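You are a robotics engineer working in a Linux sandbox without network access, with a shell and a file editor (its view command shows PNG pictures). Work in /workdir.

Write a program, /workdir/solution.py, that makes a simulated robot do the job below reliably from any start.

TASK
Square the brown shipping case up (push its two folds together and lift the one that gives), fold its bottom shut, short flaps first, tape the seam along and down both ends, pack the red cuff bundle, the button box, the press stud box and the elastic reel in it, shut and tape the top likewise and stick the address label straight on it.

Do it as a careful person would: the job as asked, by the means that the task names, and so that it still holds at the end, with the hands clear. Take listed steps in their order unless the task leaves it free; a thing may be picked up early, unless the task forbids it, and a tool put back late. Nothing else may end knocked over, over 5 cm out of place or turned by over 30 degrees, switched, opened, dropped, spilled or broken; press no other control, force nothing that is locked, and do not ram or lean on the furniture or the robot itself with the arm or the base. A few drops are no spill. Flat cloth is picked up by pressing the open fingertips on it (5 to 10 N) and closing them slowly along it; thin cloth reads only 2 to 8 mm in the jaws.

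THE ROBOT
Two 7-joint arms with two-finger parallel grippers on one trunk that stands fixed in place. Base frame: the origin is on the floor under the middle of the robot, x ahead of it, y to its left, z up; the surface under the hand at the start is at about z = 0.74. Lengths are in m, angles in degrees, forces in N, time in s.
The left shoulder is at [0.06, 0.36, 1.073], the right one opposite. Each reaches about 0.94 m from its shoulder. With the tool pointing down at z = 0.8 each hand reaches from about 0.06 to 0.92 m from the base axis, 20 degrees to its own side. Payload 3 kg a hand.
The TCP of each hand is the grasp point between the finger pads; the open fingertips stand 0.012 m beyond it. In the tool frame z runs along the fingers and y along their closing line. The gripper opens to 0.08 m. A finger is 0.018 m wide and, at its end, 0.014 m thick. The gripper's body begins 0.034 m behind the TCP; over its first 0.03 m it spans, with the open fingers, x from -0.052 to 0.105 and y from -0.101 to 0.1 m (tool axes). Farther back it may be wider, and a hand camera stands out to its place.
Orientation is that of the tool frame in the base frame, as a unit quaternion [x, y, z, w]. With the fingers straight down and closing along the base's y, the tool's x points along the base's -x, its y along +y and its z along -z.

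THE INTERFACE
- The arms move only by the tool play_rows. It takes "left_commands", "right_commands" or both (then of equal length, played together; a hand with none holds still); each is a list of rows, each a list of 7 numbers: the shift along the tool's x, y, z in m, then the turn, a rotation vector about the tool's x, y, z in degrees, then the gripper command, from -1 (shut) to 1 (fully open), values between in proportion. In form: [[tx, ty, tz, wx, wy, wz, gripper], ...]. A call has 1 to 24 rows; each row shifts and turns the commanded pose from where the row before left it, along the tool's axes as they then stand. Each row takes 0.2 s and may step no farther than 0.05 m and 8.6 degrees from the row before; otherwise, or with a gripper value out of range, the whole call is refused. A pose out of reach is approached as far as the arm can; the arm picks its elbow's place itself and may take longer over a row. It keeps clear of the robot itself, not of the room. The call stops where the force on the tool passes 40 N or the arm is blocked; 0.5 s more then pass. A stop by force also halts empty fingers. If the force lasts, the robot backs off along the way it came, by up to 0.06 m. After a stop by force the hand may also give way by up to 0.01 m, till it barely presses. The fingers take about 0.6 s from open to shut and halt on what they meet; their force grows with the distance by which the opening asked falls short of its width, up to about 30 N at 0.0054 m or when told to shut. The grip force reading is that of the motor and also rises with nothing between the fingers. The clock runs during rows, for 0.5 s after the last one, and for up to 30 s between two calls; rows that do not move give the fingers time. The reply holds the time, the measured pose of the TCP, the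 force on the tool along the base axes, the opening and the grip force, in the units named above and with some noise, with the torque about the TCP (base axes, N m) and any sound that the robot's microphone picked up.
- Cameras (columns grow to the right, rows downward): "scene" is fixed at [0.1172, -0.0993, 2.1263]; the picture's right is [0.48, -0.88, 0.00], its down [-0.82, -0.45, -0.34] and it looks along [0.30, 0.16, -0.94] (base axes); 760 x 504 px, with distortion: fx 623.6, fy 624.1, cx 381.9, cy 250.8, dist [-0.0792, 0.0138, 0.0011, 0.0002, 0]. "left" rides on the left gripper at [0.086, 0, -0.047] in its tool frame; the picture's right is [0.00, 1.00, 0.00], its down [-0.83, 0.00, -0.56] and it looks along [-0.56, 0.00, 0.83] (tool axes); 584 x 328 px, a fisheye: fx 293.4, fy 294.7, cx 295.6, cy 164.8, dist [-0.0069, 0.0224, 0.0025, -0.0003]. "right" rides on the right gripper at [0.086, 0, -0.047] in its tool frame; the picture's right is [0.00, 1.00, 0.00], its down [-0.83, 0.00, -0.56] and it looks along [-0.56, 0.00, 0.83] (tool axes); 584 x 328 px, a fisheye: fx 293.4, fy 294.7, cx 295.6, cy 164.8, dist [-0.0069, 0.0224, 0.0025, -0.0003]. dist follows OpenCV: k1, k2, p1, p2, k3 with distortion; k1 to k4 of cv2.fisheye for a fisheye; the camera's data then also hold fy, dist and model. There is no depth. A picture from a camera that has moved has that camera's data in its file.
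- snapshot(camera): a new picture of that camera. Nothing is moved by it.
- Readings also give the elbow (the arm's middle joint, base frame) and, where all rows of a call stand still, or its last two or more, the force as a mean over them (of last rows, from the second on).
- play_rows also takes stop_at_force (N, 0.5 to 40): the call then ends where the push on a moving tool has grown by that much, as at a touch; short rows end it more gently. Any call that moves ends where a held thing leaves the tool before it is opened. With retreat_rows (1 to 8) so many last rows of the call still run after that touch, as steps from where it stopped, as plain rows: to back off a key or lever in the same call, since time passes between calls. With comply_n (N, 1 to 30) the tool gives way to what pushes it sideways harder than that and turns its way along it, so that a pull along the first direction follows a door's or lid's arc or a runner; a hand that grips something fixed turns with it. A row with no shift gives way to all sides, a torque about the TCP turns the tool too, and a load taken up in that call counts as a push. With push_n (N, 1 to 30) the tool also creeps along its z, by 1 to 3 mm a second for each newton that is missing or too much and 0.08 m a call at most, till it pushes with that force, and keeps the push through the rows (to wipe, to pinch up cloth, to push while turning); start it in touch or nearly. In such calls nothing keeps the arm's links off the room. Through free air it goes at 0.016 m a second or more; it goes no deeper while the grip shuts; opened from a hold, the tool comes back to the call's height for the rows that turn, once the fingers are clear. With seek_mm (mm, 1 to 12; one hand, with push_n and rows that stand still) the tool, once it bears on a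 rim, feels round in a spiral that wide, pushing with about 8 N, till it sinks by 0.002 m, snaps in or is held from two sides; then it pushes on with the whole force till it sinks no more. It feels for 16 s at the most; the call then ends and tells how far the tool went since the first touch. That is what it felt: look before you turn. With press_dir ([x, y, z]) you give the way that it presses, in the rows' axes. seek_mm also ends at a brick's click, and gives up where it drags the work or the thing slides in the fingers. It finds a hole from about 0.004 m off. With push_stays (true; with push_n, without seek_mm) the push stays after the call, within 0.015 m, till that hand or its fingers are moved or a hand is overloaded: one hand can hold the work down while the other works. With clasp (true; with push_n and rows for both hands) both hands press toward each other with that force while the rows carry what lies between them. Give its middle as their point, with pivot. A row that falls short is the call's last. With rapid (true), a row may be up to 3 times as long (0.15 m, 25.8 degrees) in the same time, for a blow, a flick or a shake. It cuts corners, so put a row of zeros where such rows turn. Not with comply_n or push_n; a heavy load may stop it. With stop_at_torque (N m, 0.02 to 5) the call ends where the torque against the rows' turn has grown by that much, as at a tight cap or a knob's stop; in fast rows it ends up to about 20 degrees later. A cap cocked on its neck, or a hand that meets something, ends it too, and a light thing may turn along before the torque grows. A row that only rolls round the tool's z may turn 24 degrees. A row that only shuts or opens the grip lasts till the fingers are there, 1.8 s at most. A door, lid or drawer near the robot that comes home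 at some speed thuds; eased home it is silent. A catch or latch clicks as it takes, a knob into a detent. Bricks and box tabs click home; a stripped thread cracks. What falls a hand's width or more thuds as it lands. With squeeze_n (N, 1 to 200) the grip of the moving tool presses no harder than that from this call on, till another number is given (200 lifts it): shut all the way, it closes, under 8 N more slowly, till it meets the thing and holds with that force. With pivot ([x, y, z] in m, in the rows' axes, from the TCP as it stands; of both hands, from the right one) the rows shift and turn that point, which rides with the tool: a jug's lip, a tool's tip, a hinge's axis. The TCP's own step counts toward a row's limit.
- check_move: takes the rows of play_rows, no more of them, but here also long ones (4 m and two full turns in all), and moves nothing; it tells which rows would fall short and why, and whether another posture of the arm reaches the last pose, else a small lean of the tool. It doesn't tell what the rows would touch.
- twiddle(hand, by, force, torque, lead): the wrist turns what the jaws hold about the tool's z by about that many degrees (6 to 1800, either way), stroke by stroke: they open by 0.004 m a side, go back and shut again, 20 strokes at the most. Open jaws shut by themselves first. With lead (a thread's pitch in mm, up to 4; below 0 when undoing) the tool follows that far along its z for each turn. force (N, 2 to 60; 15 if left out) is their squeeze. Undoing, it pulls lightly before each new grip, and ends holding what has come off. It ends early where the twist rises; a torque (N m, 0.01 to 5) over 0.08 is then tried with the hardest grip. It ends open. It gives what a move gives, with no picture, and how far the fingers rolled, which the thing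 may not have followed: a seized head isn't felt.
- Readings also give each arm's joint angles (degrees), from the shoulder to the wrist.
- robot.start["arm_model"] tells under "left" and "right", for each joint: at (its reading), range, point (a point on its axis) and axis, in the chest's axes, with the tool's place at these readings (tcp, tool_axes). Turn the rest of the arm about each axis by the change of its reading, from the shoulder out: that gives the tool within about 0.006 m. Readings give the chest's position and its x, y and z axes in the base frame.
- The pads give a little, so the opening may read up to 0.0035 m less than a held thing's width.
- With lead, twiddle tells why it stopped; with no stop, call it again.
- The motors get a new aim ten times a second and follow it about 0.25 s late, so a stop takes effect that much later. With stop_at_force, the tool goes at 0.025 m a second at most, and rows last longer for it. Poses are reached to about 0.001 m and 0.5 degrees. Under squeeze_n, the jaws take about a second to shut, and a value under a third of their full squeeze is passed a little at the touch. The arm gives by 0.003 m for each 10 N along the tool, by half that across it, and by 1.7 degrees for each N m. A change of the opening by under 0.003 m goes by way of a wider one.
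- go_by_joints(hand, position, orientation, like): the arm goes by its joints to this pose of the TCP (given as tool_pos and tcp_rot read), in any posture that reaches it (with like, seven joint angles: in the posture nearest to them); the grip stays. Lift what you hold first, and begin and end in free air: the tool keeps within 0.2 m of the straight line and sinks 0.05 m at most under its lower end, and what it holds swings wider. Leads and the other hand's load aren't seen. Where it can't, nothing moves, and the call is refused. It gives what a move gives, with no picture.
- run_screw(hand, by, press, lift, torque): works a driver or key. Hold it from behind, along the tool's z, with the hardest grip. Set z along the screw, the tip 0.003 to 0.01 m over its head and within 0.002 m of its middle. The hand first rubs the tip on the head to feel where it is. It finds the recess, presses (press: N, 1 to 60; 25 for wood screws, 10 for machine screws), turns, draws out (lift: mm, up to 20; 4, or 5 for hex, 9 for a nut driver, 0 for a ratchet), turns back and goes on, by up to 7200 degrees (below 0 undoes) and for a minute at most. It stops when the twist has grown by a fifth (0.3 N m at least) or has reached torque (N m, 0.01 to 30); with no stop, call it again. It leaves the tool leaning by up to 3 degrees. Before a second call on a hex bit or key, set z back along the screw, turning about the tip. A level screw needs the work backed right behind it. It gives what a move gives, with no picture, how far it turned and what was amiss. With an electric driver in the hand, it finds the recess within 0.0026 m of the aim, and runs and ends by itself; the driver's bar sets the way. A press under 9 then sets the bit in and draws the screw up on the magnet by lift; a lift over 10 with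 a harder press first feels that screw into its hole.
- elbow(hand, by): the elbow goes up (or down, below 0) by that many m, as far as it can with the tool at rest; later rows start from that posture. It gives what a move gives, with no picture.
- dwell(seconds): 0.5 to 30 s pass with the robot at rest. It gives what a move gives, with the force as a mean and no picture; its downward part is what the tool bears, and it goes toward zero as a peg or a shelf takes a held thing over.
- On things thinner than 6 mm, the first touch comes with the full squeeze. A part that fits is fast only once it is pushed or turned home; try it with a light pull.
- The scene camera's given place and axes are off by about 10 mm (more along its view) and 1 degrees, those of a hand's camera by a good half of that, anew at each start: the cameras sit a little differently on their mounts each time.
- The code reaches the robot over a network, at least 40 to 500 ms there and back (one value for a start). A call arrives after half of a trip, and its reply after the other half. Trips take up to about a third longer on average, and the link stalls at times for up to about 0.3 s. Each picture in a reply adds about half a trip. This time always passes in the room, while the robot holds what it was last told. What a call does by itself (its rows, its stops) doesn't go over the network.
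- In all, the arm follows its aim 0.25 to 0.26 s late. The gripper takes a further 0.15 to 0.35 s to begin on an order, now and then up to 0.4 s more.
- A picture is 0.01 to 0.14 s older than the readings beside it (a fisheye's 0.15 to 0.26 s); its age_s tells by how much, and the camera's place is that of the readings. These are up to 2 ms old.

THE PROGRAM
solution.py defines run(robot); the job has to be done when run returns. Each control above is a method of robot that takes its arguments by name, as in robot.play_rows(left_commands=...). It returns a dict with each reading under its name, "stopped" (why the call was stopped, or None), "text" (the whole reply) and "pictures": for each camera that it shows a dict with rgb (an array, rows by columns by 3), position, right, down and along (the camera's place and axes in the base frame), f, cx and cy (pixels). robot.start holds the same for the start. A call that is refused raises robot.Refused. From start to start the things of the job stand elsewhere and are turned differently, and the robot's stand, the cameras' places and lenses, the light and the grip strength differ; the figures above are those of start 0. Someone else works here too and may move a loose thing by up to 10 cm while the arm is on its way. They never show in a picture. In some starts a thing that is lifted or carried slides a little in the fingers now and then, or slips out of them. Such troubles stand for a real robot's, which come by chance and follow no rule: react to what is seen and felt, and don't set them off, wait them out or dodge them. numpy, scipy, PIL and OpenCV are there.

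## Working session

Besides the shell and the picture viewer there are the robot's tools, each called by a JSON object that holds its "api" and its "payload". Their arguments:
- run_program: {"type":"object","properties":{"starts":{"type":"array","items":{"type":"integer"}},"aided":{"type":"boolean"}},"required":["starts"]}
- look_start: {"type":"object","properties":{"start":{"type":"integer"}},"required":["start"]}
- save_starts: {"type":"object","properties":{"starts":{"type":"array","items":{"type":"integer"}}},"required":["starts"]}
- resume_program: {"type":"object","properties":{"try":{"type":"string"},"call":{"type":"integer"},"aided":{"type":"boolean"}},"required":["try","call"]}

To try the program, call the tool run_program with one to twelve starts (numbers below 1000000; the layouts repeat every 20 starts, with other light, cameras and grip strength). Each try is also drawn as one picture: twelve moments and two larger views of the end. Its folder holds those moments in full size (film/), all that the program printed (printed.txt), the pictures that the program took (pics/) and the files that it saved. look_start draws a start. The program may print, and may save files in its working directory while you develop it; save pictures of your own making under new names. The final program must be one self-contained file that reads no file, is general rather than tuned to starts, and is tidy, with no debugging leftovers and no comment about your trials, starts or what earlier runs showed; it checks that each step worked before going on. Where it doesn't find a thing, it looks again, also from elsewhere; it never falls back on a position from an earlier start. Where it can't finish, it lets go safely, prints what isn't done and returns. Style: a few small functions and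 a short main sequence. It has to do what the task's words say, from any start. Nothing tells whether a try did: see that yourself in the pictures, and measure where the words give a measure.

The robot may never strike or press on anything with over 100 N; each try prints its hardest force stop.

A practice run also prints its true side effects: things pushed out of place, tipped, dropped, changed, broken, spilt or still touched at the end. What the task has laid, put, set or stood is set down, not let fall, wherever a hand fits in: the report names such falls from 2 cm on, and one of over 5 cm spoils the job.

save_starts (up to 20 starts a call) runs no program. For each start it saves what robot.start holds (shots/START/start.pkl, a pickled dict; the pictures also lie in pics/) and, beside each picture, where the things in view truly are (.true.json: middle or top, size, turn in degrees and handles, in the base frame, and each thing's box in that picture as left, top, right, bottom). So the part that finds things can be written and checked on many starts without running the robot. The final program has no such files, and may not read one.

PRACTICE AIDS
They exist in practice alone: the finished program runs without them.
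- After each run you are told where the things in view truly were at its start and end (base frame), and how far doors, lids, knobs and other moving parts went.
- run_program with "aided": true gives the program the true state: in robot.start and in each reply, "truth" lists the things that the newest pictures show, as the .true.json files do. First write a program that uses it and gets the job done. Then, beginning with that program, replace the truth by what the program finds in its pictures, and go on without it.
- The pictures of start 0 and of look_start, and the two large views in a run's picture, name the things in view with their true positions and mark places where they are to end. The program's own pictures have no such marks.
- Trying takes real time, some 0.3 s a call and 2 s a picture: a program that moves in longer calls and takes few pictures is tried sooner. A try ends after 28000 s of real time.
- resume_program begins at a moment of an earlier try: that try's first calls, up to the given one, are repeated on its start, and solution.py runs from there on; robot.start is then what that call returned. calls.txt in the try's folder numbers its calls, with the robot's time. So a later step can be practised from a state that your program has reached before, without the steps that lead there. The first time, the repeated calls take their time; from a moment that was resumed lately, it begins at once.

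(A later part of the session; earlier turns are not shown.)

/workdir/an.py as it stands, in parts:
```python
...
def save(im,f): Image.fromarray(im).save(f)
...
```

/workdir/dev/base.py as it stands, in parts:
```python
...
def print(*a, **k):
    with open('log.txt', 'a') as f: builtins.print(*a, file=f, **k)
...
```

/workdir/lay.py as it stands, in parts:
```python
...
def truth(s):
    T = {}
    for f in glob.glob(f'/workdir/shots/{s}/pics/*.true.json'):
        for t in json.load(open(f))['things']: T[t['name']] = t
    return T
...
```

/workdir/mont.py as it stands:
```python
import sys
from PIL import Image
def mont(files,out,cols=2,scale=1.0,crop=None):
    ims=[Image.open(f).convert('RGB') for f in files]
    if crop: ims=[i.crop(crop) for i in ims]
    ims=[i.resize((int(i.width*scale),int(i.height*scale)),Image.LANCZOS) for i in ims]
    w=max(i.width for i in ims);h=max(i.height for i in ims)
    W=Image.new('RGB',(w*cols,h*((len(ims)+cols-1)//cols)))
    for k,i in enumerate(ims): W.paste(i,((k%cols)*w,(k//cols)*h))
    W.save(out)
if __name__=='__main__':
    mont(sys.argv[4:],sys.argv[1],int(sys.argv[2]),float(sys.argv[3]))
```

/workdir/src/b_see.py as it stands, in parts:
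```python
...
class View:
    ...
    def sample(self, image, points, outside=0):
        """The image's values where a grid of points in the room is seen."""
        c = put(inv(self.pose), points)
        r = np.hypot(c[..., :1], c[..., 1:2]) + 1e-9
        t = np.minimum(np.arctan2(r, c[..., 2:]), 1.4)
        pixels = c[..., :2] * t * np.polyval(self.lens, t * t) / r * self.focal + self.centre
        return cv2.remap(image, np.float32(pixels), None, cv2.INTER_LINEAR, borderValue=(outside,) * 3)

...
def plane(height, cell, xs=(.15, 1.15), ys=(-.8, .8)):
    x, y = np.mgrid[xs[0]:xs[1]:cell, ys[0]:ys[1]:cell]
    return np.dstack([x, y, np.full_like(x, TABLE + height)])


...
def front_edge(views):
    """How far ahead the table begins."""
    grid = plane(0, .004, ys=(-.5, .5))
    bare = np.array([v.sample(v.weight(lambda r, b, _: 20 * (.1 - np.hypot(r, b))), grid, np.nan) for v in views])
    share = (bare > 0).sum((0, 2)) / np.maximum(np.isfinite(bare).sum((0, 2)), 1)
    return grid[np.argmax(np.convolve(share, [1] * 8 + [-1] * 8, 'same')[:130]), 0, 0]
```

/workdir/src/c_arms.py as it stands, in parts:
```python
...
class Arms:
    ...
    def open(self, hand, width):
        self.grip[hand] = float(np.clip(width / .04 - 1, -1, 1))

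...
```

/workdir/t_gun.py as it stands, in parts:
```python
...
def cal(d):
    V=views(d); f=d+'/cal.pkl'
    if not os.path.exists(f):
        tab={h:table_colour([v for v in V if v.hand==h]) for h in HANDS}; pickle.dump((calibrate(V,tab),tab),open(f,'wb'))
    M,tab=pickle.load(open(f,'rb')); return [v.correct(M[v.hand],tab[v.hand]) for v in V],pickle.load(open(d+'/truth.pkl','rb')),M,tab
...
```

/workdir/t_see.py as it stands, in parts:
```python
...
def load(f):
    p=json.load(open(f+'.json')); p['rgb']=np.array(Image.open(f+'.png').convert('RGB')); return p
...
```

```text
truly, at the end (base frame, m): brown shipping case middle [0.492, 0.071, 0.742], turned -50.0 degrees; red cuff bundle middle [0.448, 0.366, 0.762], turned 80.0 degrees; brown shipping case inside top [0.458, 0.042, 0.818], turned -50.0 degrees; button box middle [0.573, 0.339, 0.762], turned 164.0 degrees; press stud box middle [0.59, 0.422, 0.764], turned 172.0 degrees; elastic reel middle [0.459, 0.451, 0.766], turned 78.0 degrees; address label middle [0.784, -0.246, 0.815], turned -119.0 degrees; label feeder middle [0.806, -0.259, 0.777], turned -119.0 degrees; shipping case leaflet middle [0.883, 0.074, 0.873], turned -85.0 degrees
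truly, parts that move: brown shipping case left bottom flap turns from 90 (shut) to 0 (open) degrees: 0 at the start, 0 to 0 on the way, 0 at the end; brown shipping case front bottom flap turns from 90 (shut) to 0 (open) degrees: 0 at the start, 0 to 0 on the way, 0 at the end; brown shipping case back bottom flap turns from 90 (shut) to 0 (open) degrees: 0 at the start, 0 to 0 on the way, 0 at the end; brown shipping case left wall turns from 90 (shut) to 0 (open) degrees: 2 at the start, 2 to 2 on the way, 2 at the end; brown shipping case back wall turns from 90 (shut) to 0 (open) degrees: 178 at the start, 178 to 178 on the way, 178 at the end; brown shipping case left top flap turns from 90 (shut) to 0 (open) degrees: 0 at the start, 0 to 0 on the way, 0 at the end; brown shipping case front top flap turns from 90 (shut) to 0 (open) degrees: 0 at the start, 0 to 0 on the way, 0 at the end; brown shipping case back top flap turns from 90 (shut) to 0 (open) degrees: 0 at the start, 0 to 0 on the way, 0 at the end

start 35: the program ran to its end; ended at 14 s after 12 calls; force stops 0; side effects: none; picture: runs/042_start35/film.png
truly, at the start (base frame, m): brown shipping case middle [0.522, 0.045, 0.742], turned -101.0 degrees; red cuff bundle middle [0.52, 0.424, 0.762], turned 75.0 degrees; brown shipping case inside top [0.478, 0.053, 0.818], turned -101.0 degrees; button box middle [0.642, 0.388, 0.762], turned 159.0 degrees; press stud box middle [0.666, 0.469, 0.764], turned 167.0 degrees; elastic reel middle [0.537, 0.509, 0.766], turned 73.0 degrees; address label middle [0.853, -0.194, 0.815], turned -78.0 degrees; grey trims tray middle [0.587, 0.448, 0.748], turned 73.0 degrees; brown shipping case back bottom flap middle [0.407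, -0.086, 0.751], turned to 0.0 degrees (shut 90.0, open 0.0); brown shipping case back wall middle [0.494, -0.102, 0.751], turned to 178.0 degrees (shut 90.0, open 0.0); brown shipping case front bottom flap middle [0.435, 0.062, 0.742], turned to 0.0 degrees (shut 90.0, open 0.0); brown shipping case left bottom flap middle [0.445, 0.095, 0.748], turned to 0.0 degrees (shut 90.0, open 0.0); brown shipping case left wall middle [0.529, 0.08, 0.748], turned to 2.0 degrees (shut 90.0, open 0.0); brown shipping case back top flap middle [0.581, -0.119, 0.751], turned to 0.0 degrees (shut 90.0, open 0.0); brown shipping case front top flap middle [0.609, 0.029, 0.742], turned to 0.0 degrees (shut 90.0, open 0.0); brown shipping case left top flap middle [0.612, 0.064, 0.748], turned to 0.0 degrees (shut 90.0, open 0.0)
truly, at the end (base frame, m): brown shipping case middle [0.522, 0.045, 0.742], turned -101.0 degrees; red cuff bundle middle [0.52, 0.424, 0.762], turned 75.0 degrees; brown shipping case inside top [0.478, 0.053, 0.818], turned -101.0 degrees; button box middle [0.642, 0.388, 0.762], turned 159.0 degrees; press stud box middle [0.666, 0.469, 0.764], turned 167.0 degrees; elastic reel middle [0.537, 0.509, 0.766], turned 73.0 degrees; address label middle [0.853, -0.194, 0.815], turned -78.0 degrees; shipping case leaflet middle [0.911, 0.192, 0.873], turned -92.0 degrees; red tape gun middle [0.606, -0.364, 0.769], turned 27.0 degrees
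truly, parts that move: brown shipping case back bottom flap turns from 90 (shut) to 0 (open) degrees: 0 at the start, 0 to 0 on the way, 0 at the end; brown shipping case back wall turns from 90 (shut) to 0 (open) degrees: 178 at the start, 178 to 178 on the way, 178 at the end; brown shipping case front bottom flap turns from 90 (shut) to 0 (open) degrees: 0 at the start, 0 to 0 on the way, 0 at the end; brown shipping case left bottom flap turns from 90 (shut) to 0 (open) degrees: 0 at the start, 0 to 0 on the way, 0 at the end; brown shipping case left wall turns from 90 (shut) to 0 (open) degrees: 2 at the start, 2 to 2 on the way, 2 at the end; brown shipping case back top flap turns from 90 (shut) to 0 (open) degrees: 0 at the start, 0 to 0 on the way, 0 at the end; brown shipping case front top flap turns from 90 (shut) to 0 (open) degrees: 0 at the start, 0 to 0 on the way, 0 at the end; brown shipping case left top flap turns from 90 (shut) to 0 (open) degrees: 0 at the start, 0 to 0 on the way, 0 at the end

start 36: the program ran to its end; ended at 15 s after 12 calls; force stops 0; side effects: none; picture: runs/042_start36/film.png
truly, at the start (base frame, m): brown shipping case middle [0.516, 0.173, 0.742], turned -93.0 degrees; red cuff bundle middle [0.603, 0.479, 0.762], turned -92.0 degrees; brown shipping case inside top [0.472, 0.175, 0.818], turned -93.0 degrees; button box middle [0.475, 0.487, 0.762], turned -8.0 degrees; press stud box middle [0.47, 0.402, 0.764], turned 0.0 degrees; elastic reel middle [0.605, 0.393, 0.766], turned -94.0 degrees; address label middle [0.833, -0.207, 0.815], turned -98.0 degrees; grey trims tray middle [0.543, 0.441, 0.748], turned -94.0 degrees; brown shipping case back top flap middle [0.596,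 0.018, 0.751], turned to 0.0 degrees (shut 90.0, open 0.0); brown shipping case back wall middle [0.507, 0.023, 0.751], turned to 178.0 degrees (shut 90.0, open 0.0); brown shipping case left bottom flap middle [0.433, 0.213, 0.748], turned to 0.0 degrees (shut 90.0, open 0.0); brown shipping case left wall middle [0.518, 0.208, 0.748], turned to 2.0 degrees (shut 90.0, open 0.0); brown shipping case front bottom flap middle [0.427, 0.178, 0.742], turned to 0.0 degrees (shut 90.0, open 0.0); shipping case leaflet middle [0.872, 0.125, 0.873], turned -103.0 degrees; brown shipping case front top flap middle [0.605, 0.167, 0.742], turned to 0.0 degrees (shut 90.0, open 0.0); brown shipping case back bottom flap middle [0.418, 0.028, 0.751], turned to 0.0 degrees (shut 90.0, open 0.0)
truly, at the end (base frame, m): red cuff bundle middle [0.603, 0.479, 0.762], turned -92.0 degrees; brown shipping case inside top [0.472, 0.175, 0.818], turned -93.0 degrees; button box middle [0.475, 0.487, 0.762], turned -8.0 degrees; press stud box middle [0.47, 0.402, 0.764], turned 0.0 degrees; elastic reel middle [0.605, 0.393, 0.766], turned -94.0 degrees; address label middle [0.833, -0.207, 0.815], turned -98.0 degrees; shipping case leaflet middle [0.872, 0.125, 0.873], turned -103.0 degrees; red tape gun middle [0.556, -0.306, 0.769], turned -5.0 degrees; brown shipping case left top flap middle [0.603, 0.202, 0.748], turned to 0.0 degrees (shut 90.0, open 0.0)
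truly, parts that move: brown shipping case back top flap turns from 90 (shut) to 0 (open) degrees: 0 at the start, 0 to 0 on the way, 0 at the end; brown shipping case back wall turns from 90 (shut) to 0 (open) degrees: 178 at the start, 178 to 178 on the way, 178 at the end; brown shipping case left bottom flap turns from 90 (shut) to 0 (open) degrees: 0 at the start, 0 to 0 on the way, 0 at the end; brown shipping case left wall turns from 90 (shut) to 0 (open) degrees: 2 at the start, 2 to 2 on the way, 2 at the end; brown shipping case front bottom flap turns from 90 (shut) to 0 (open) degrees: 0 at the start, 0 to 0 on the way, 0 at the end; brown shipping case front top flap turns from 90 (shut) to 0 (open) degrees: 0 at the start, 0 to 0 on the way, 0 at the end; brown shipping case back bottom flap turns from 90 (shut) to 0 (open) degrees: 0 at the start, 0 to 0 on the way, 0 at the end; brown shipping case left top flap turns from 90 (shut) to 0 (open) degrees: 0 at the start, 0 to 0 on the way, 0 at the end

start 37: the program ran to its end; ended at 11 s after 12 calls; force stops 0; side effects: none; picture: runs/042_start37/film.png
truly, at the start (base frame, m): brown shipping case middle [0.414, 0.015, 0.742], turned -87.0 degrees; red cuff bundle middle [0.425, 0.416, 0.762], turned -11.0 degrees; brown shipping case inside top [0.37, 0.013, 0.818], turned -87.0 degrees; button box middle [0.396, 0.291, 0.762], turned 73.0 degrees; press stud box middle [0.479, 0.272, 0.764], turned 81.0 degrees; elastic reel middle [0.51, 0.403, 0.766], turned -13.0 degrees; address label middle [0.746, -0.107, 0.815], turned -119.0 degrees; grey trims tray middle [0.453, 0.35, 0.748], turned -13.0 degrees; brown shipping case front top flap middle [0.503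, 0.019, 0.742], turned to 0.0 degrees (shut 90.0, open 0.0); brown shipping case left top flap middle [0.498, 0.054, 0.748], turned to 0.0 degrees (shut 90.0, open 0.0); brown shipping case back top flap middle [0.51, -0.131, 0.751], turned to 0.0 degrees (shut 90.0, open 0.0); label feeder middle [0.769, -0.12, 0.777], turned -119.0 degrees; brown shipping case left wall middle [0.413, 0.05, 0.748], turned to 2.0 degrees (shut 90.0, open 0.0); brown shipping case back wall middle [0.421, -0.135, 0.751], turned to 178.0 degrees (shut 90.0, open 0.0); shipping case leaflet middle [0.83, 0.266, 0.873], turned -95.0 degrees; brown shipping case left bottom flap middle [0.328, 0.046, 0.748], turned to 0.0 degrees (shut 90.0, open 0.0)
truly, at the end (base frame, m): brown shipping case middle [0.414, 0.015, 0.742], turned -87.0 degrees; red cuff bundle middle [0.425, 0.416, 0.762], turned -11.0 degrees; brown shipping case inside top [0.37, 0.013, 0.818], turned -87.0 degrees; button box middle [0.396, 0.291, 0.762], turned 73.0 degrees; press stud box middle [0.479, 0.272, 0.764], turned 81.0 degrees; elastic reel middle [0.51, 0.403, 0.766], turned -13.0 degrees; address label middle [0.746, -0.107, 0.815], turned -119.0 degrees; shipping case leaflet middle [0.83, 0.266, 0.873], turned -95.0 degrees; label feeder middle [0.769, -0.12, 0.777], turned -119.0 degrees
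truly, parts that move: brown shipping case front top flap turns from 90 (shut) to 0 (open) degrees: 0 at the start, 0 to 0 on the way, 0 at the end; brown shipping case left top flap turns from 90 (shut) to 0 (open) degrees: 0 at the start, 0 to 0 on the way, 0 at the end; brown shipping case back top flap turns from 90 (shut) to 0 (open) degrees: 0 at the start, 0 to 0 on the way, 0 at the end; brown shipping case left wall turns from 90 (shut) to 0 (open) degrees: 2 at the start, 2 to 2 on the way, 2 at the end; brown shipping case back wall turns from 90 (shut) to 0 (open) degrees: 178 at the start, 178 to 178 on the way, 178 at the end; brown shipping case left bottom flap turns from 90 (shut) to 0 (open) degrees: 0 at the start, 0 to 0 on the way, 0 at the end

start 38: the program ran to its end; ended at 12 s after 12 calls; force stops 0; side effects: none; picture: runs/042_start38/film.png
truly, at the start (base frame, m): brown shipping case middle [0.509, -0.11, 0.742], turned -73.0 degrees; red cuff bundle middle [0.613, 0.259, 0.762], turned -4.0 degrees; brown shipping case inside top [0.467, -0.123, 0.818], turned -73.0 degrees; button box middle [0.599, 0.132, 0.762], turned 80.0 degrees; press stud box middle [0.684, 0.122, 0.764], turned 88.0 degrees; elastic reel middle [0.7, 0.256, 0.766], turned -6.0 degrees; address label middle [0.798, -0.282, 0.815], turned -110.0 degrees; grey trims tray middle [0.649, 0.197, 0.748], turned -6.0 degrees; brown shipping case back wall middle [0.553, -0.253, 0.751], turned to 178.0 degrees (shut 90.0, open 0.0); brown shipping case back top flap middle [0.638, -0.227, 0.751], turned to 0.0 degrees (shut 90.0, open 0.0); brown shipping case back bottom flap middle [0.468, -0.279, 0.751], turned to 0.0 degrees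 (shut 90.0, open 0.0); brown shipping case left top flap middle [0.58, -0.052, 0.748], turned to 0.0 degrees (shut 90.0, open 0.0); brown shipping case front top flap middle [0.594, -0.084, 0.742], turned to 0.0 degrees (shut 90.0, open 0.0); brown shipping case left wall middle [0.499, -0.076, 0.748], turned to 2.0 degrees (shut 90.0, open 0.0); brown shipping case front bottom flap middle [0.424, -0.136, 0.742], turned to 0.0 degrees (shut 90.0, open 0.0); brown shipping case left bottom flap middle [0.418, -0.101, 0.748], turned to 0.0 degrees (shut 90.0, open 0.0)
truly, at the end (base frame, m): red cuff bundle middle [0.613, 0.259, 0.762], turned -4.0 degrees; brown shipping case inside top [0.467, -0.123, 0.818], turned -73.0 degrees; button box middle [0.599, 0.132, 0.762], turned 80.0 degrees; press stud box middle [0.684, 0.122, 0.764], turned 88.0 degrees; elastic reel middle [0.7, 0.256, 0.766], turned -6.0 degrees; address label middle [0.798, -0.282, 0.815], turned -110.0 degrees; brown shipping case back top flap middle [0.638, -0.227, 0.751], turned to 0.0 degrees (shut 90.0, open 0.0); label feeder middle [0.822, -0.291, 0.777], turned -110.0 degrees; grey trims tray middle [0.649, 0.197, 0.748], turned -6.0 degrees
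truly, parts that move: brown shipping case back wall turns from 90 (shut) to 0 (open) degrees: 178 at the start, 178 to 178 on the way, 178 at the end; brown shipping case back top flap turns from 90 (shut) to 0 (open) degrees: 0 at the start, 0 to 0 on the way, 0 at the end; brown shipping case back bottom flap turns from 90 (shut) to 0 (open) degrees: 0 at the start, 0 to 0 on the way, 0 at the end; brown shipping case left top flap turns from 90 (shut) to 0 (open) degrees: 0 at the start, 0 to 0 on the way, 0 at the end; brown shipping case front top flap turns from 90 (shut) to 0 (open) degrees: 0 at the start, 0 to 0 on the way, 0 at the end; brown shipping case left wall turns from 90 (shut) to 0 (open) degrees: 2 at the start, 2 to 2 on the way, 2 at the end; brown shipping case front bottom flap turns from 90 (shut) to 0 (open) degrees: 0 at the start, 0 to 0 on the way, 0 at the end; brown shipping case left bottom flap turns from 90 (shut) to 0 (open) degrees: 0 at the start, 0 to 0 on the way, 0 at the end

start 39: the program ran to its end; ended at 18 s after 12 calls; force stops 0; side effects: none; picture: runs/042_start39/film.png
truly, at the start (base frame, m): brown shipping case middle [0.697, -0.041, 0.742], turned -88.0 degrees; red cuff bundle middle [0.638, 0.291, 0.762], turned 79.0 degrees; brown shipping case inside top [0.653, -0.043, 0.818], turned -88.0 degrees; button box middle [0.762, 0.262, 0.762], turned 163.0 degrees; press stud box middle [0.781, 0.345, 0.764], turned 171.0 degrees; elastic reel middle [0.65, 0.376, 0.766], turned 77.0 degrees; address label middle [0.931, -0.274, 0.815], turned -83.0 degrees; grey trims tray middle [0.704, 0.319, 0.748], turned 77.0 degrees; brown shipping case back bottom flap middle [0.614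, -0.194, 0.751], turned to 0.0 degrees (shut 90.0, open 0.0); brown shipping case back wall middle [0.703, -0.191, 0.751], turned to 178.0 degrees (shut 90.0, open 0.0); brown shipping case front bottom flap middle [0.608, -0.044, 0.742], turned to 0.0 degrees (shut 90.0, open 0.0); brown shipping case left bottom flap middle [0.611, -0.009, 0.748], turned to 0.0 degrees (shut 90.0, open 0.0); brown shipping case left wall middle [0.696, -0.006, 0.748], turned to 2.0 degrees (shut 90.0, open 0.0); brown shipping case back top flap middle [0.792, -0.187, 0.751], turned to 0.0 degrees (shut 90.0, open 0.0); brown shipping case front top flap middle [0.786, -0.037, 0.742], turned to 0.0 degrees (shut 90.0, open 0.0); brown shipping case left top flap middle [0.781, -0.002, 0.748], turned to 0.0 degrees (shut 90.0, open 0.0)
truly, at the end (base frame, m): red cuff bundle middle [0.638, 0.291, 0.762], turned 79.0 degrees; brown shipping case inside top [0.653, -0.043, 0.818], turned -88.0 degrees; button box middle [0.762, 0.262, 0.762], turned 163.0 degrees; press stud box middle [0.781, 0.345, 0.764], turned 171.0 degrees; elastic reel middle [0.65, 0.376, 0.766], turned 77.0 degrees; address label middle [0.931, -0.274, 0.815], turned -83.0 degrees; brown shipping case back wall middle [0.703, -0.191, 0.751], turned to 178.0 degrees (shut 90.0, open 0.0); brown shipping case back bottom flap middle [0.614, -0.194, 0.751], turned to 0.0 degrees (shut 90.0, open 0.0)
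truly, parts that move: brown shipping case back bottom flap turns from 90 (shut) to 0 (open) degrees: 0 at the start, 0 to 0 on the way, 0 at the end; brown shipping case back wall turns from 90 (shut) to 0 (open) degrees: 178 at the start, 178 to 178 on the way, 178 at the end; brown shipping case front bottom flap turns from 90 (shut) to 0 (open) degrees: 0 at the start, 0 to 0 on the way, 0 at the end; brown shipping case left bottom flap turns from 90 (shut) to 0 (open) degrees: 0 at the start, 0 to 0 on the way, 0 at the end; brown shipping case left wall turns from 90 (shut) to 0 (open) degrees: 2 at the start, 2 to 2 on the way, 2 at the end; brown shipping case back top flap turns from 90 (shut) to 0 (open) degrees: 0 at the start, 0 to 0 on the way, 0 at the end; brown shipping case front top flap turns from 90 (shut) to 0 (open) degrees: 0 at the start, 0 to 0 on the way, 0 at the end; brown shipping case left top flap turns from 90 (shut) to 0 (open) degrees: 0 at the start, 0 to 0 on the way, 0 at the end
```

```bash
cd /workdir && for s in 28 29 30 31 32 33 34 35 36 37 38 39; do echo "== $s: $(cat runs/042_start$s/log.txt | tr '\n' ' ' | cut -c1-330)"; done; cut -c1-250 runs/042_start29/trace.txt | tail -28; ls runs/042_start29 runs/042_start29/pics
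```

```text
== 28: variant 40 0.018 [(9, 90), (9, -90)] trouble a pose is out of reach 
== 29: variant 40 0.012 [(11, 90), (28, -90)] 
== 30: variant 55 0.012 [(9, 90), (12, -90)] trouble a pose is out of reach 
== 31: variant 40 0.012 [(8, 90), (15, -90)] trouble a pose is out of reach 
== 32: variant 55 0.012 [(28, 90), (26, -90)] trouble a pose is out of reach 
== 33: variant 40 0.012 [(4, 90), (7, -90)] trouble a pose is out of reach 
== 34: variant 40 0.012 [(7, 90), (9, -90)] trouble a pose is out of reach 
== 35: variant 40 0.018 [(3, 90), (18, -90)] trouble a pose is out of reach 
== 36: variant 40 0.018 [(14, 90), (24, -90)] trouble a pose is out of reach 
== 37: variant 55 0.012 [(11, 90), (11, -90)] trouble a pose is out of reach 
== 38: variant 55 0.012 [(20, 90), (20, -90)] trouble a pose is out of reach 
== 39: variant 55 0.018 [(25, 90), (26, -90)] trouble a pose is out of reach 
11 snap left look:435  label [0.764, -0.12, 0.815] -86.0 0;
12 snap right look:435  label [0.764, -0.12, 0.815] -86.0 0;
13 24s swing:427 l [ 0.756 -0.018  1.11 ] F[0.5 0.7 0.2] T[0.01 0.   0.03] g0.0798 m47
14 25s  l [ 0.757 -0.018  0.899] F[ 1.  -0.1  0.7] T[0.02 0.   0.02] g0.0798 m48
15 29s swing:427 r [ 0.669 -0.127  1.11 ] F[0.  0.7 0.9] T[ 0.02 -0.01  0.  ] g0.08 m43
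16 31s  r [ 0.669 -0.127  0.846] F[-0.3  0.  -0.3] T[-0.03  0.01 -0.01] g0.0297 m25
17 32s look:434 r [ 0.669 -0.127  0.846] F[-0.5  0.2 -0.3] T[0.02 0.01 0.02] g0.0297 m25
18 snap right look:435  label [0.764, -0.12, 0.815] -86.0 0; rw=2
19 34s  r [ 0.706 -0.123  0.816] F[ 0.4  0.1 -0.6] T[-0.02 -0.01  0.02] g0.0297 m26
20 35s look:434 l [ 0.757 -0.018  0.898] F[-0.2  0.6  0. ] T[0.01 0.01 0.03] g0.0798 m48
21 snap left look:435  label [0.764, -0.12, 0.815] -86.0 0; rw=2
22 38s jaws:409 r [ 0.707 -0.123  0.821] F[-1.7 -0.6  8.6] T[ 0.01 -0.32  0.01] g0.0071 m25
23 39s look:434 l [ 0.757 -0.018  0.899] F[-0.4 -0.4 -0.1] T[0.   0.   0.03] g0.0798 m48 r [ 0.707 -0.123  0.821] F[-2.1 -2.   8.5] T[ 0.03 -0.3   0.  ] g0.0071 m25
24 snap left look:435  label [0.764, -0.12, 0.816] -86.0 0; rw=2
25 snap right look:435  label [0.764, -0.12, 0.816] -86.0 0; rw=2
26 41s  r [ 0.687 -0.125  0.832] F[-1.5 -0.8  3.5] T[ 0.   -0.07 -0.02] g0.0009 m25
27 42s look:434 l [ 0.757 -0.018  0.899] F[-0.3 -0.7 -0.4] T[-0.02  0.   -0.02] g0.0798 m48
28 snap left look:435  label [0.727, -0.123, 0.834] -88.0 63; rw=2
29 45s  r [ 0.648 -0.127  0.876] F[-0.1 -0.4 -0.8] T[ 0.02 -0.01  0.02] g0.0005 m28
30 46s look:434 l [ 0.757 -0.018  0.899] F[-1.1  0.1  0.1] T[ 0.   -0.01  0.02] g0.0798 m48
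31 snap left look:435  label [0.704, -0.126, 0.843] -88.0 29; rw=2
32 48s  r [ 0.607 -0.13   0.937] F[ 0.4 -0.2  0.1] T[-0.01  0.01 -0.04] g0.0005 m38
33 49s look:434 l [ 0.757 -0.018  0.899] F[ 1.3 -0.4  0. ] T[-0.02  0.    0.  ] g0.0798 m48 r [ 0.607 -0.13   0.937] F[0.1 0.5 0.7] T[0.   0.   0.03] g0.0005 m37
34 snap left look:435  label [0.652, -0.129, 0.888] -88.0 51; rw=2
35 snap right look:435  label [0.652, -0.129, 0.888] -88.0 51; rw=2
36 52s jaws:409 r [ 0.607 -0.13   0.937] F[0.5 0.  0.3] T[-0.04 -0.02  0.  ] g0.0121 m37
37 53s look:434 l [ 0.757 -0.018  0.898] F[-1.1 -0.5 -0.7] T[-0.03  0.    0.02] g0.0798 m48
38 snap left look:435  label [0.612, -0.131, 0.87] -154.0 98; rw=2
runs/042_start29:
calls.txt
film
film.png
log.txt
pics
printed.txt
solution.py
trace.txt
truth.pkl
truths.pkl

runs/042_start29/pics:
000_left.json
000_left.png
000_right.json
000_right.png
000_scene.json
000_scene.png
003_left.json
003_left.png
004_right.json
004_right.png
008_left.json
008_left.png
009_right.json
009_right.png
013_left.json
013_left.png
014_right.json
014_right.png
022_right.json
022_right.png
026_left.json
026_left.png
029_left.json
029_left.png
030_right.json
030_right.png
034_left.json
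034_left.png
037_left.json
037_left.png
041_left.json
041_left.png
042_right.json
042_right.png
045_left.json
045_left.png
```

```bash
cd /workdir && p=runs/042_start29/pics; python3 mont.py v/m.png 3 1 $p/022_right.png $p/026_left.png $p/029_left.png $p/030_right.png $p/034_left.png $p/037_left.png $p/041_left.png $p/042_right.png $p/045_left.png
```

```text
(no output)
```

View /workdir/v/m.png

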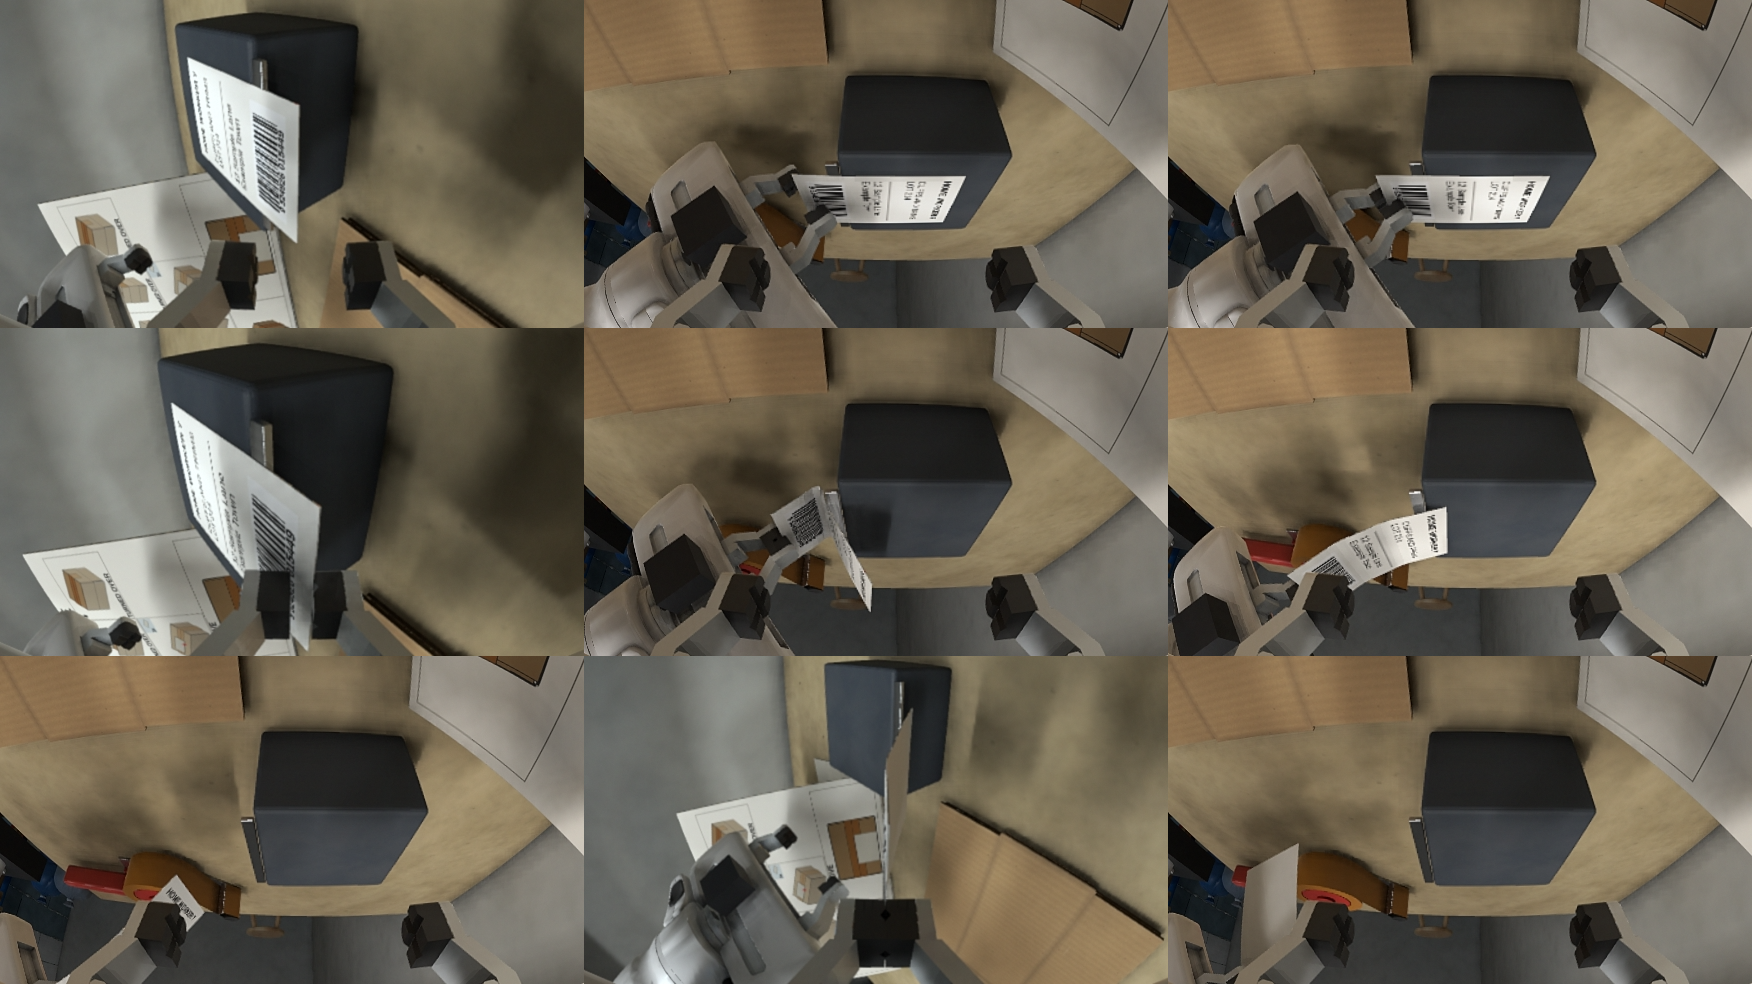

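```bash
cd /workdir
cat t_see.py t_gun.py; python3 - <<'E'
import pickle,glob
for s in range(20,40):
    d=glob.glob(f'runs/0[34][82]_start{s}')[0]; T=pickle.load(open(d+'/truth.pkl','rb'))
    print(s-20,*[f"{n.split()[-1][:5]} {T[n]['centre'][:2]} {T[n]['yaw']:.0f}" if n in T else n+' ?' for n in ('brown shipping case','grey trims tray','red tape gun','label feeder','shipping case leaflet')])
E
```

```text
exec(open('src/a_geo.py').read()+open('src/b_see.py').read())
import json,glob,pickle,time,sys
from PIL import Image
np.set_printoptions(precision=4,suppress=True,linewidth=160)
def load(f):
    p=json.load(open(f+'.json')); p['rgb']=np.array(Image.open(f+'.png').convert('RGB')); return p
def views(d,n=8): return [View(load(f[:-4]), 'left' if 'left' in f else 'right') for f in [f for f in sorted(glob.glob(d+'/pics/*.png')) if 'scene' not in f][:n]]
TR={FLAT:('brown shipping case',0),GUN:('red tape gun',0),LABEL:('address label',90),TRAY:('grey trims tray',0),LEAFLET:('shipping case leaflet',90),CUFFS:('red cuff bundle',90),BUTTONS:('button box',0),STUDS:('press stud box',0),REEL:('elastic reel',0)}
def err(th,F,T):
    n,dy=TR[th]
    if F is None: return 'NONE'
    if n not in T: return '?'
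    t=T[n]; E=inv(spot(*t['centre'][:2],t['yaw']+dy))@F
    return f"{E[0,3]*1000:.0f},{E[1,3]*1000:.0f},{(yaw_of(E)+90)%180-90:.0f}"
if __name__=='__main__':
  for d in sorted(glob.glob(sys.argv[1])):
    V=views(d); T=pickle.load(open(d+'/truth.pkl','rb')); t=time.time()
    tab={h:table_colour([v for v in V if v.hand==h]) for h in HANDS}; M=calibrate(V,tab); V=[v.correct(M[v.hand],tab[v.hand]) for v in V]; o=''; t1=time.time()-t
    W=V[2:]; L=[v for v in W if v.hand=='left']; R=[v for v in W if v.hand=='right']; F={}
    for th in TR:
        vs=L if th in (TRAY,CUFFS,BUTTONS,STUDS,REEL) else R if th in (GUN,LABEL) else W
        al=near(F[TRAY],.2) if th in (CUFFS,BUTTONS,STUDS,REEL) else (lambda g:True)
        if th is REEL: al=lambda g: near(F[TRAY],.25)(g)&~np.any([near(F[o],.045)(g) for o in (CUFFS,BUTTONS,STUDS) if F[o] is not None],0)
        F[th]=locate(vs,th,al); o+=f" {th.name.split()[-2 if 'box' in th.name else -1][:4]} {err(th,F[th],T)}({search(vs,th,al)[0]:.1f})"
    print(d[-2:],o,f'edge {front_edge(W):.2f} {t1:.0f}+{time.time()-t-t1:.0f}s')
exec(open('t_see.py').read().split("if __name__")[0])
import os
def cal(d):
    V=views(d); f=d+'/cal.pkl'
    if not os.path.exists(f):
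        tab={h:table_colour([v for v in V if v.hand==h]) for h in HANDS}; pickle.dump((calibrate(V,tab),tab),open(f,'wb'))
    M,tab=pickle.load(open(f,'rb')); return [v.correct(M[v.hand],tab[v.hand]) for v in V],pickle.load(open(d+'/truth.pkl','rb')),M,tab
if __name__=='__main__':
 for d in sorted(glob.glob('runs/038*')):
    V,T,_,_=cal(d); t=T['red tape gun']; G=spot(*t['centre'][:2],t['yaw']); R=[v for v in V[2:] if v.hand=='right']
    x,q=fit(R,red,lambda x:[put(G,drum(x[0],x[1],x[2],(x[3],))),put(G,brick(x[4:6],(x[6]-x[7],x[6]+x[7]),(.012,.046)))],vec(.032,.005,.032,.054,-.153,-.022,-.017,.01),[.002]*8)
    t=T['brown shipping case']; G=spot(*t['centre'][:2],t['yaw'])
    y,q2=fit(V[2:],card,lambda x:[put(G,brick(x[:2],x[2:4],(0,.009)))],vec(-.111,.261,-.1255,.1255),[.002]*4)
    print(x,round(q,2),y,round(q2,2))
0 case [0.533, 0.014] -86 tray [0.558, 0.346] -175 gun [0.548, -0.464] 0 feede [0.777, -0.3] -90 leafl [0.857, 0.07] -90
1 case [0.525, 0.005] -76 tray [0.593, 0.315] -174 gun [0.569, -0.436] 22 feede [0.819, -0.23] -77 leafl [0.88, 0.097] -93
2 case [0.454, 0.087] -54 tray [0.549, 0.402] 71 gun [0.528, -0.354] 5 feede [0.734, -0.15] -55 leafl [0.854, 0.179] -81
3 case [0.508, -0.087] -72 tray [0.627, 0.327] -163 gun [0.591, -0.441] 9 feede [0.879, -0.256] -96 leafl [0.906, 0.083] -90
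4 case [0.559, -0.027] -106 tray [0.581, 0.289] 154 gun [0.512, -0.457] -1 feede [0.74, -0.26] -69 leafl [0.871, 0.061] -84
5 case [0.459, -0.061] -95 tray [0.452, 0.254] -6 gun [0.535, -0.403] -6 feede [0.77, -0.197] -90 leafl [0.774, 0.165] -82
6 case [0.48, 0.116] -92 tray [0.553, 0.414] -55 gun [0.557, -0.389] 23 feede [0.833, -0.215] -89 leafl [0.881, 0.095] -95
7 case [0.504, -0.179] -78 tray [0.554, 0.106] -103 gun [0.607, -0.558] 12 feede [0.813, -0.353] -97 shipping case leaflet ?
8 case [0.577, 0.064] -65 grey trims tray ? gun [0.625, -0.355] -14 feede [0.858, -0.12] -101 shipping case leaflet ?
9 case [0.586, 0.205] -87 tray [0.494, 0.482] 110 gun [0.547, -0.322] -4 feede [0.79, -0.118] -86 leafl [0.877, 0.201] -75
10 case [0.432, -0.054] -67 tray [0.449, 0.276] -116 red tape gun ? feede [0.727, -0.323] -95 leafl [0.819, 0.039] -100
11 case [0.567, -0.063] -104 tray [0.576, 0.256] -39 red tape gun ? feede [0.833, -0.301] -85 shipping case leaflet ?
12 case [0.557, 0.01] -53 tray [0.6, 0.451] -81 red tape gun ? feede [0.848, -0.182] -55 leafl [0.899, 0.178] -101
13 case [0.603, -0.003] -72 tray [0.64, 0.272] -97 gun [0.676, -0.349] 9 label feeder ? shipping case leaflet ?
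14 case [0.492, 0.071] -50 tray [0.513, 0.395] 78 gun [0.528, -0.344] -11 feede [0.806, -0.259] -119 leafl [0.883, 0.074] -85
15 case [0.522, 0.045] -101 tray [0.587, 0.448] 73 gun [0.606, -0.364] 27 label feeder ? leafl [0.911, 0.192] -92
16 case [0.516, 0.173] -93 tray [0.543, 0.441] -94 gun [0.556, -0.306] -5 label feeder ? leafl [0.872, 0.125] -103
17 case [0.414, 0.015] -87 tray [0.453, 0.35] -13 gun [0.462, -0.353] -7 feede [0.769, -0.12] -119 leafl [0.83, 0.266] -95
18 case [0.509, -0.11] -73 tray [0.649, 0.197] -6 red tape gun ? feede [0.822, -0.291] -110 shipping case leaflet ?
19 case [0.697, -0.041] -88 tray [0.704, 0.319] 77 red tape gun ? label feeder ? shipping case leaflet ?
```

```bash
cd /workdir && cat > t_edge.py <<'E'
exec(open('t_gun.py').read().split("if __name__=='__main__':\n for")[0])
def survey_dirs(): return [glob.glob(f'runs/0[34][82]_start{s}')[0] for s in range(20,40)]
if __name__=='__main__':
  ims=[]
  for d in survey_dirs():
    V,T,_,_=cal(d); g=plane(0,.005,(.1,1.2),(-.75,.75))
    S=np.array([v.sample(v.rgb.astype(np.float32),g,np.nan) for v in V[2:]]); im=np.nan_to_num(np.nanmedian(S,0)).astype(np.uint8)
    e=front_edge(V[2:]); cv2.line(im,(0,int((e-.1)/.005)),(40,int((e-.1)/.005)),(0,255,0)); im=im[::-1,::-1].copy(); cv2.putText(im,d[-2:]+f' {e:.2f}',(2,12),0,.45,(255,255,0)); ims.append(im)
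  Image.fromarray(np.vstack([np.hstack(ims[k:k+5]) for k in range(0,20,5)])).save('v/edges.png')
E
time python3 t_edge.py 2>&1 | tail -3
```

```text
/workdir/t_edge.py:7: RuntimeWarning: All-NaN slice encountered
  S=np.array([v.sample(v.rgb.astype(np.float32),g,np.nan) for v in V[2:]]); im=np.nan_to_num(np.nanmedian(S,0)).astype(np.uint8)
real	1m16.087s
user	1m26.874s
sys	0m10.226s
```

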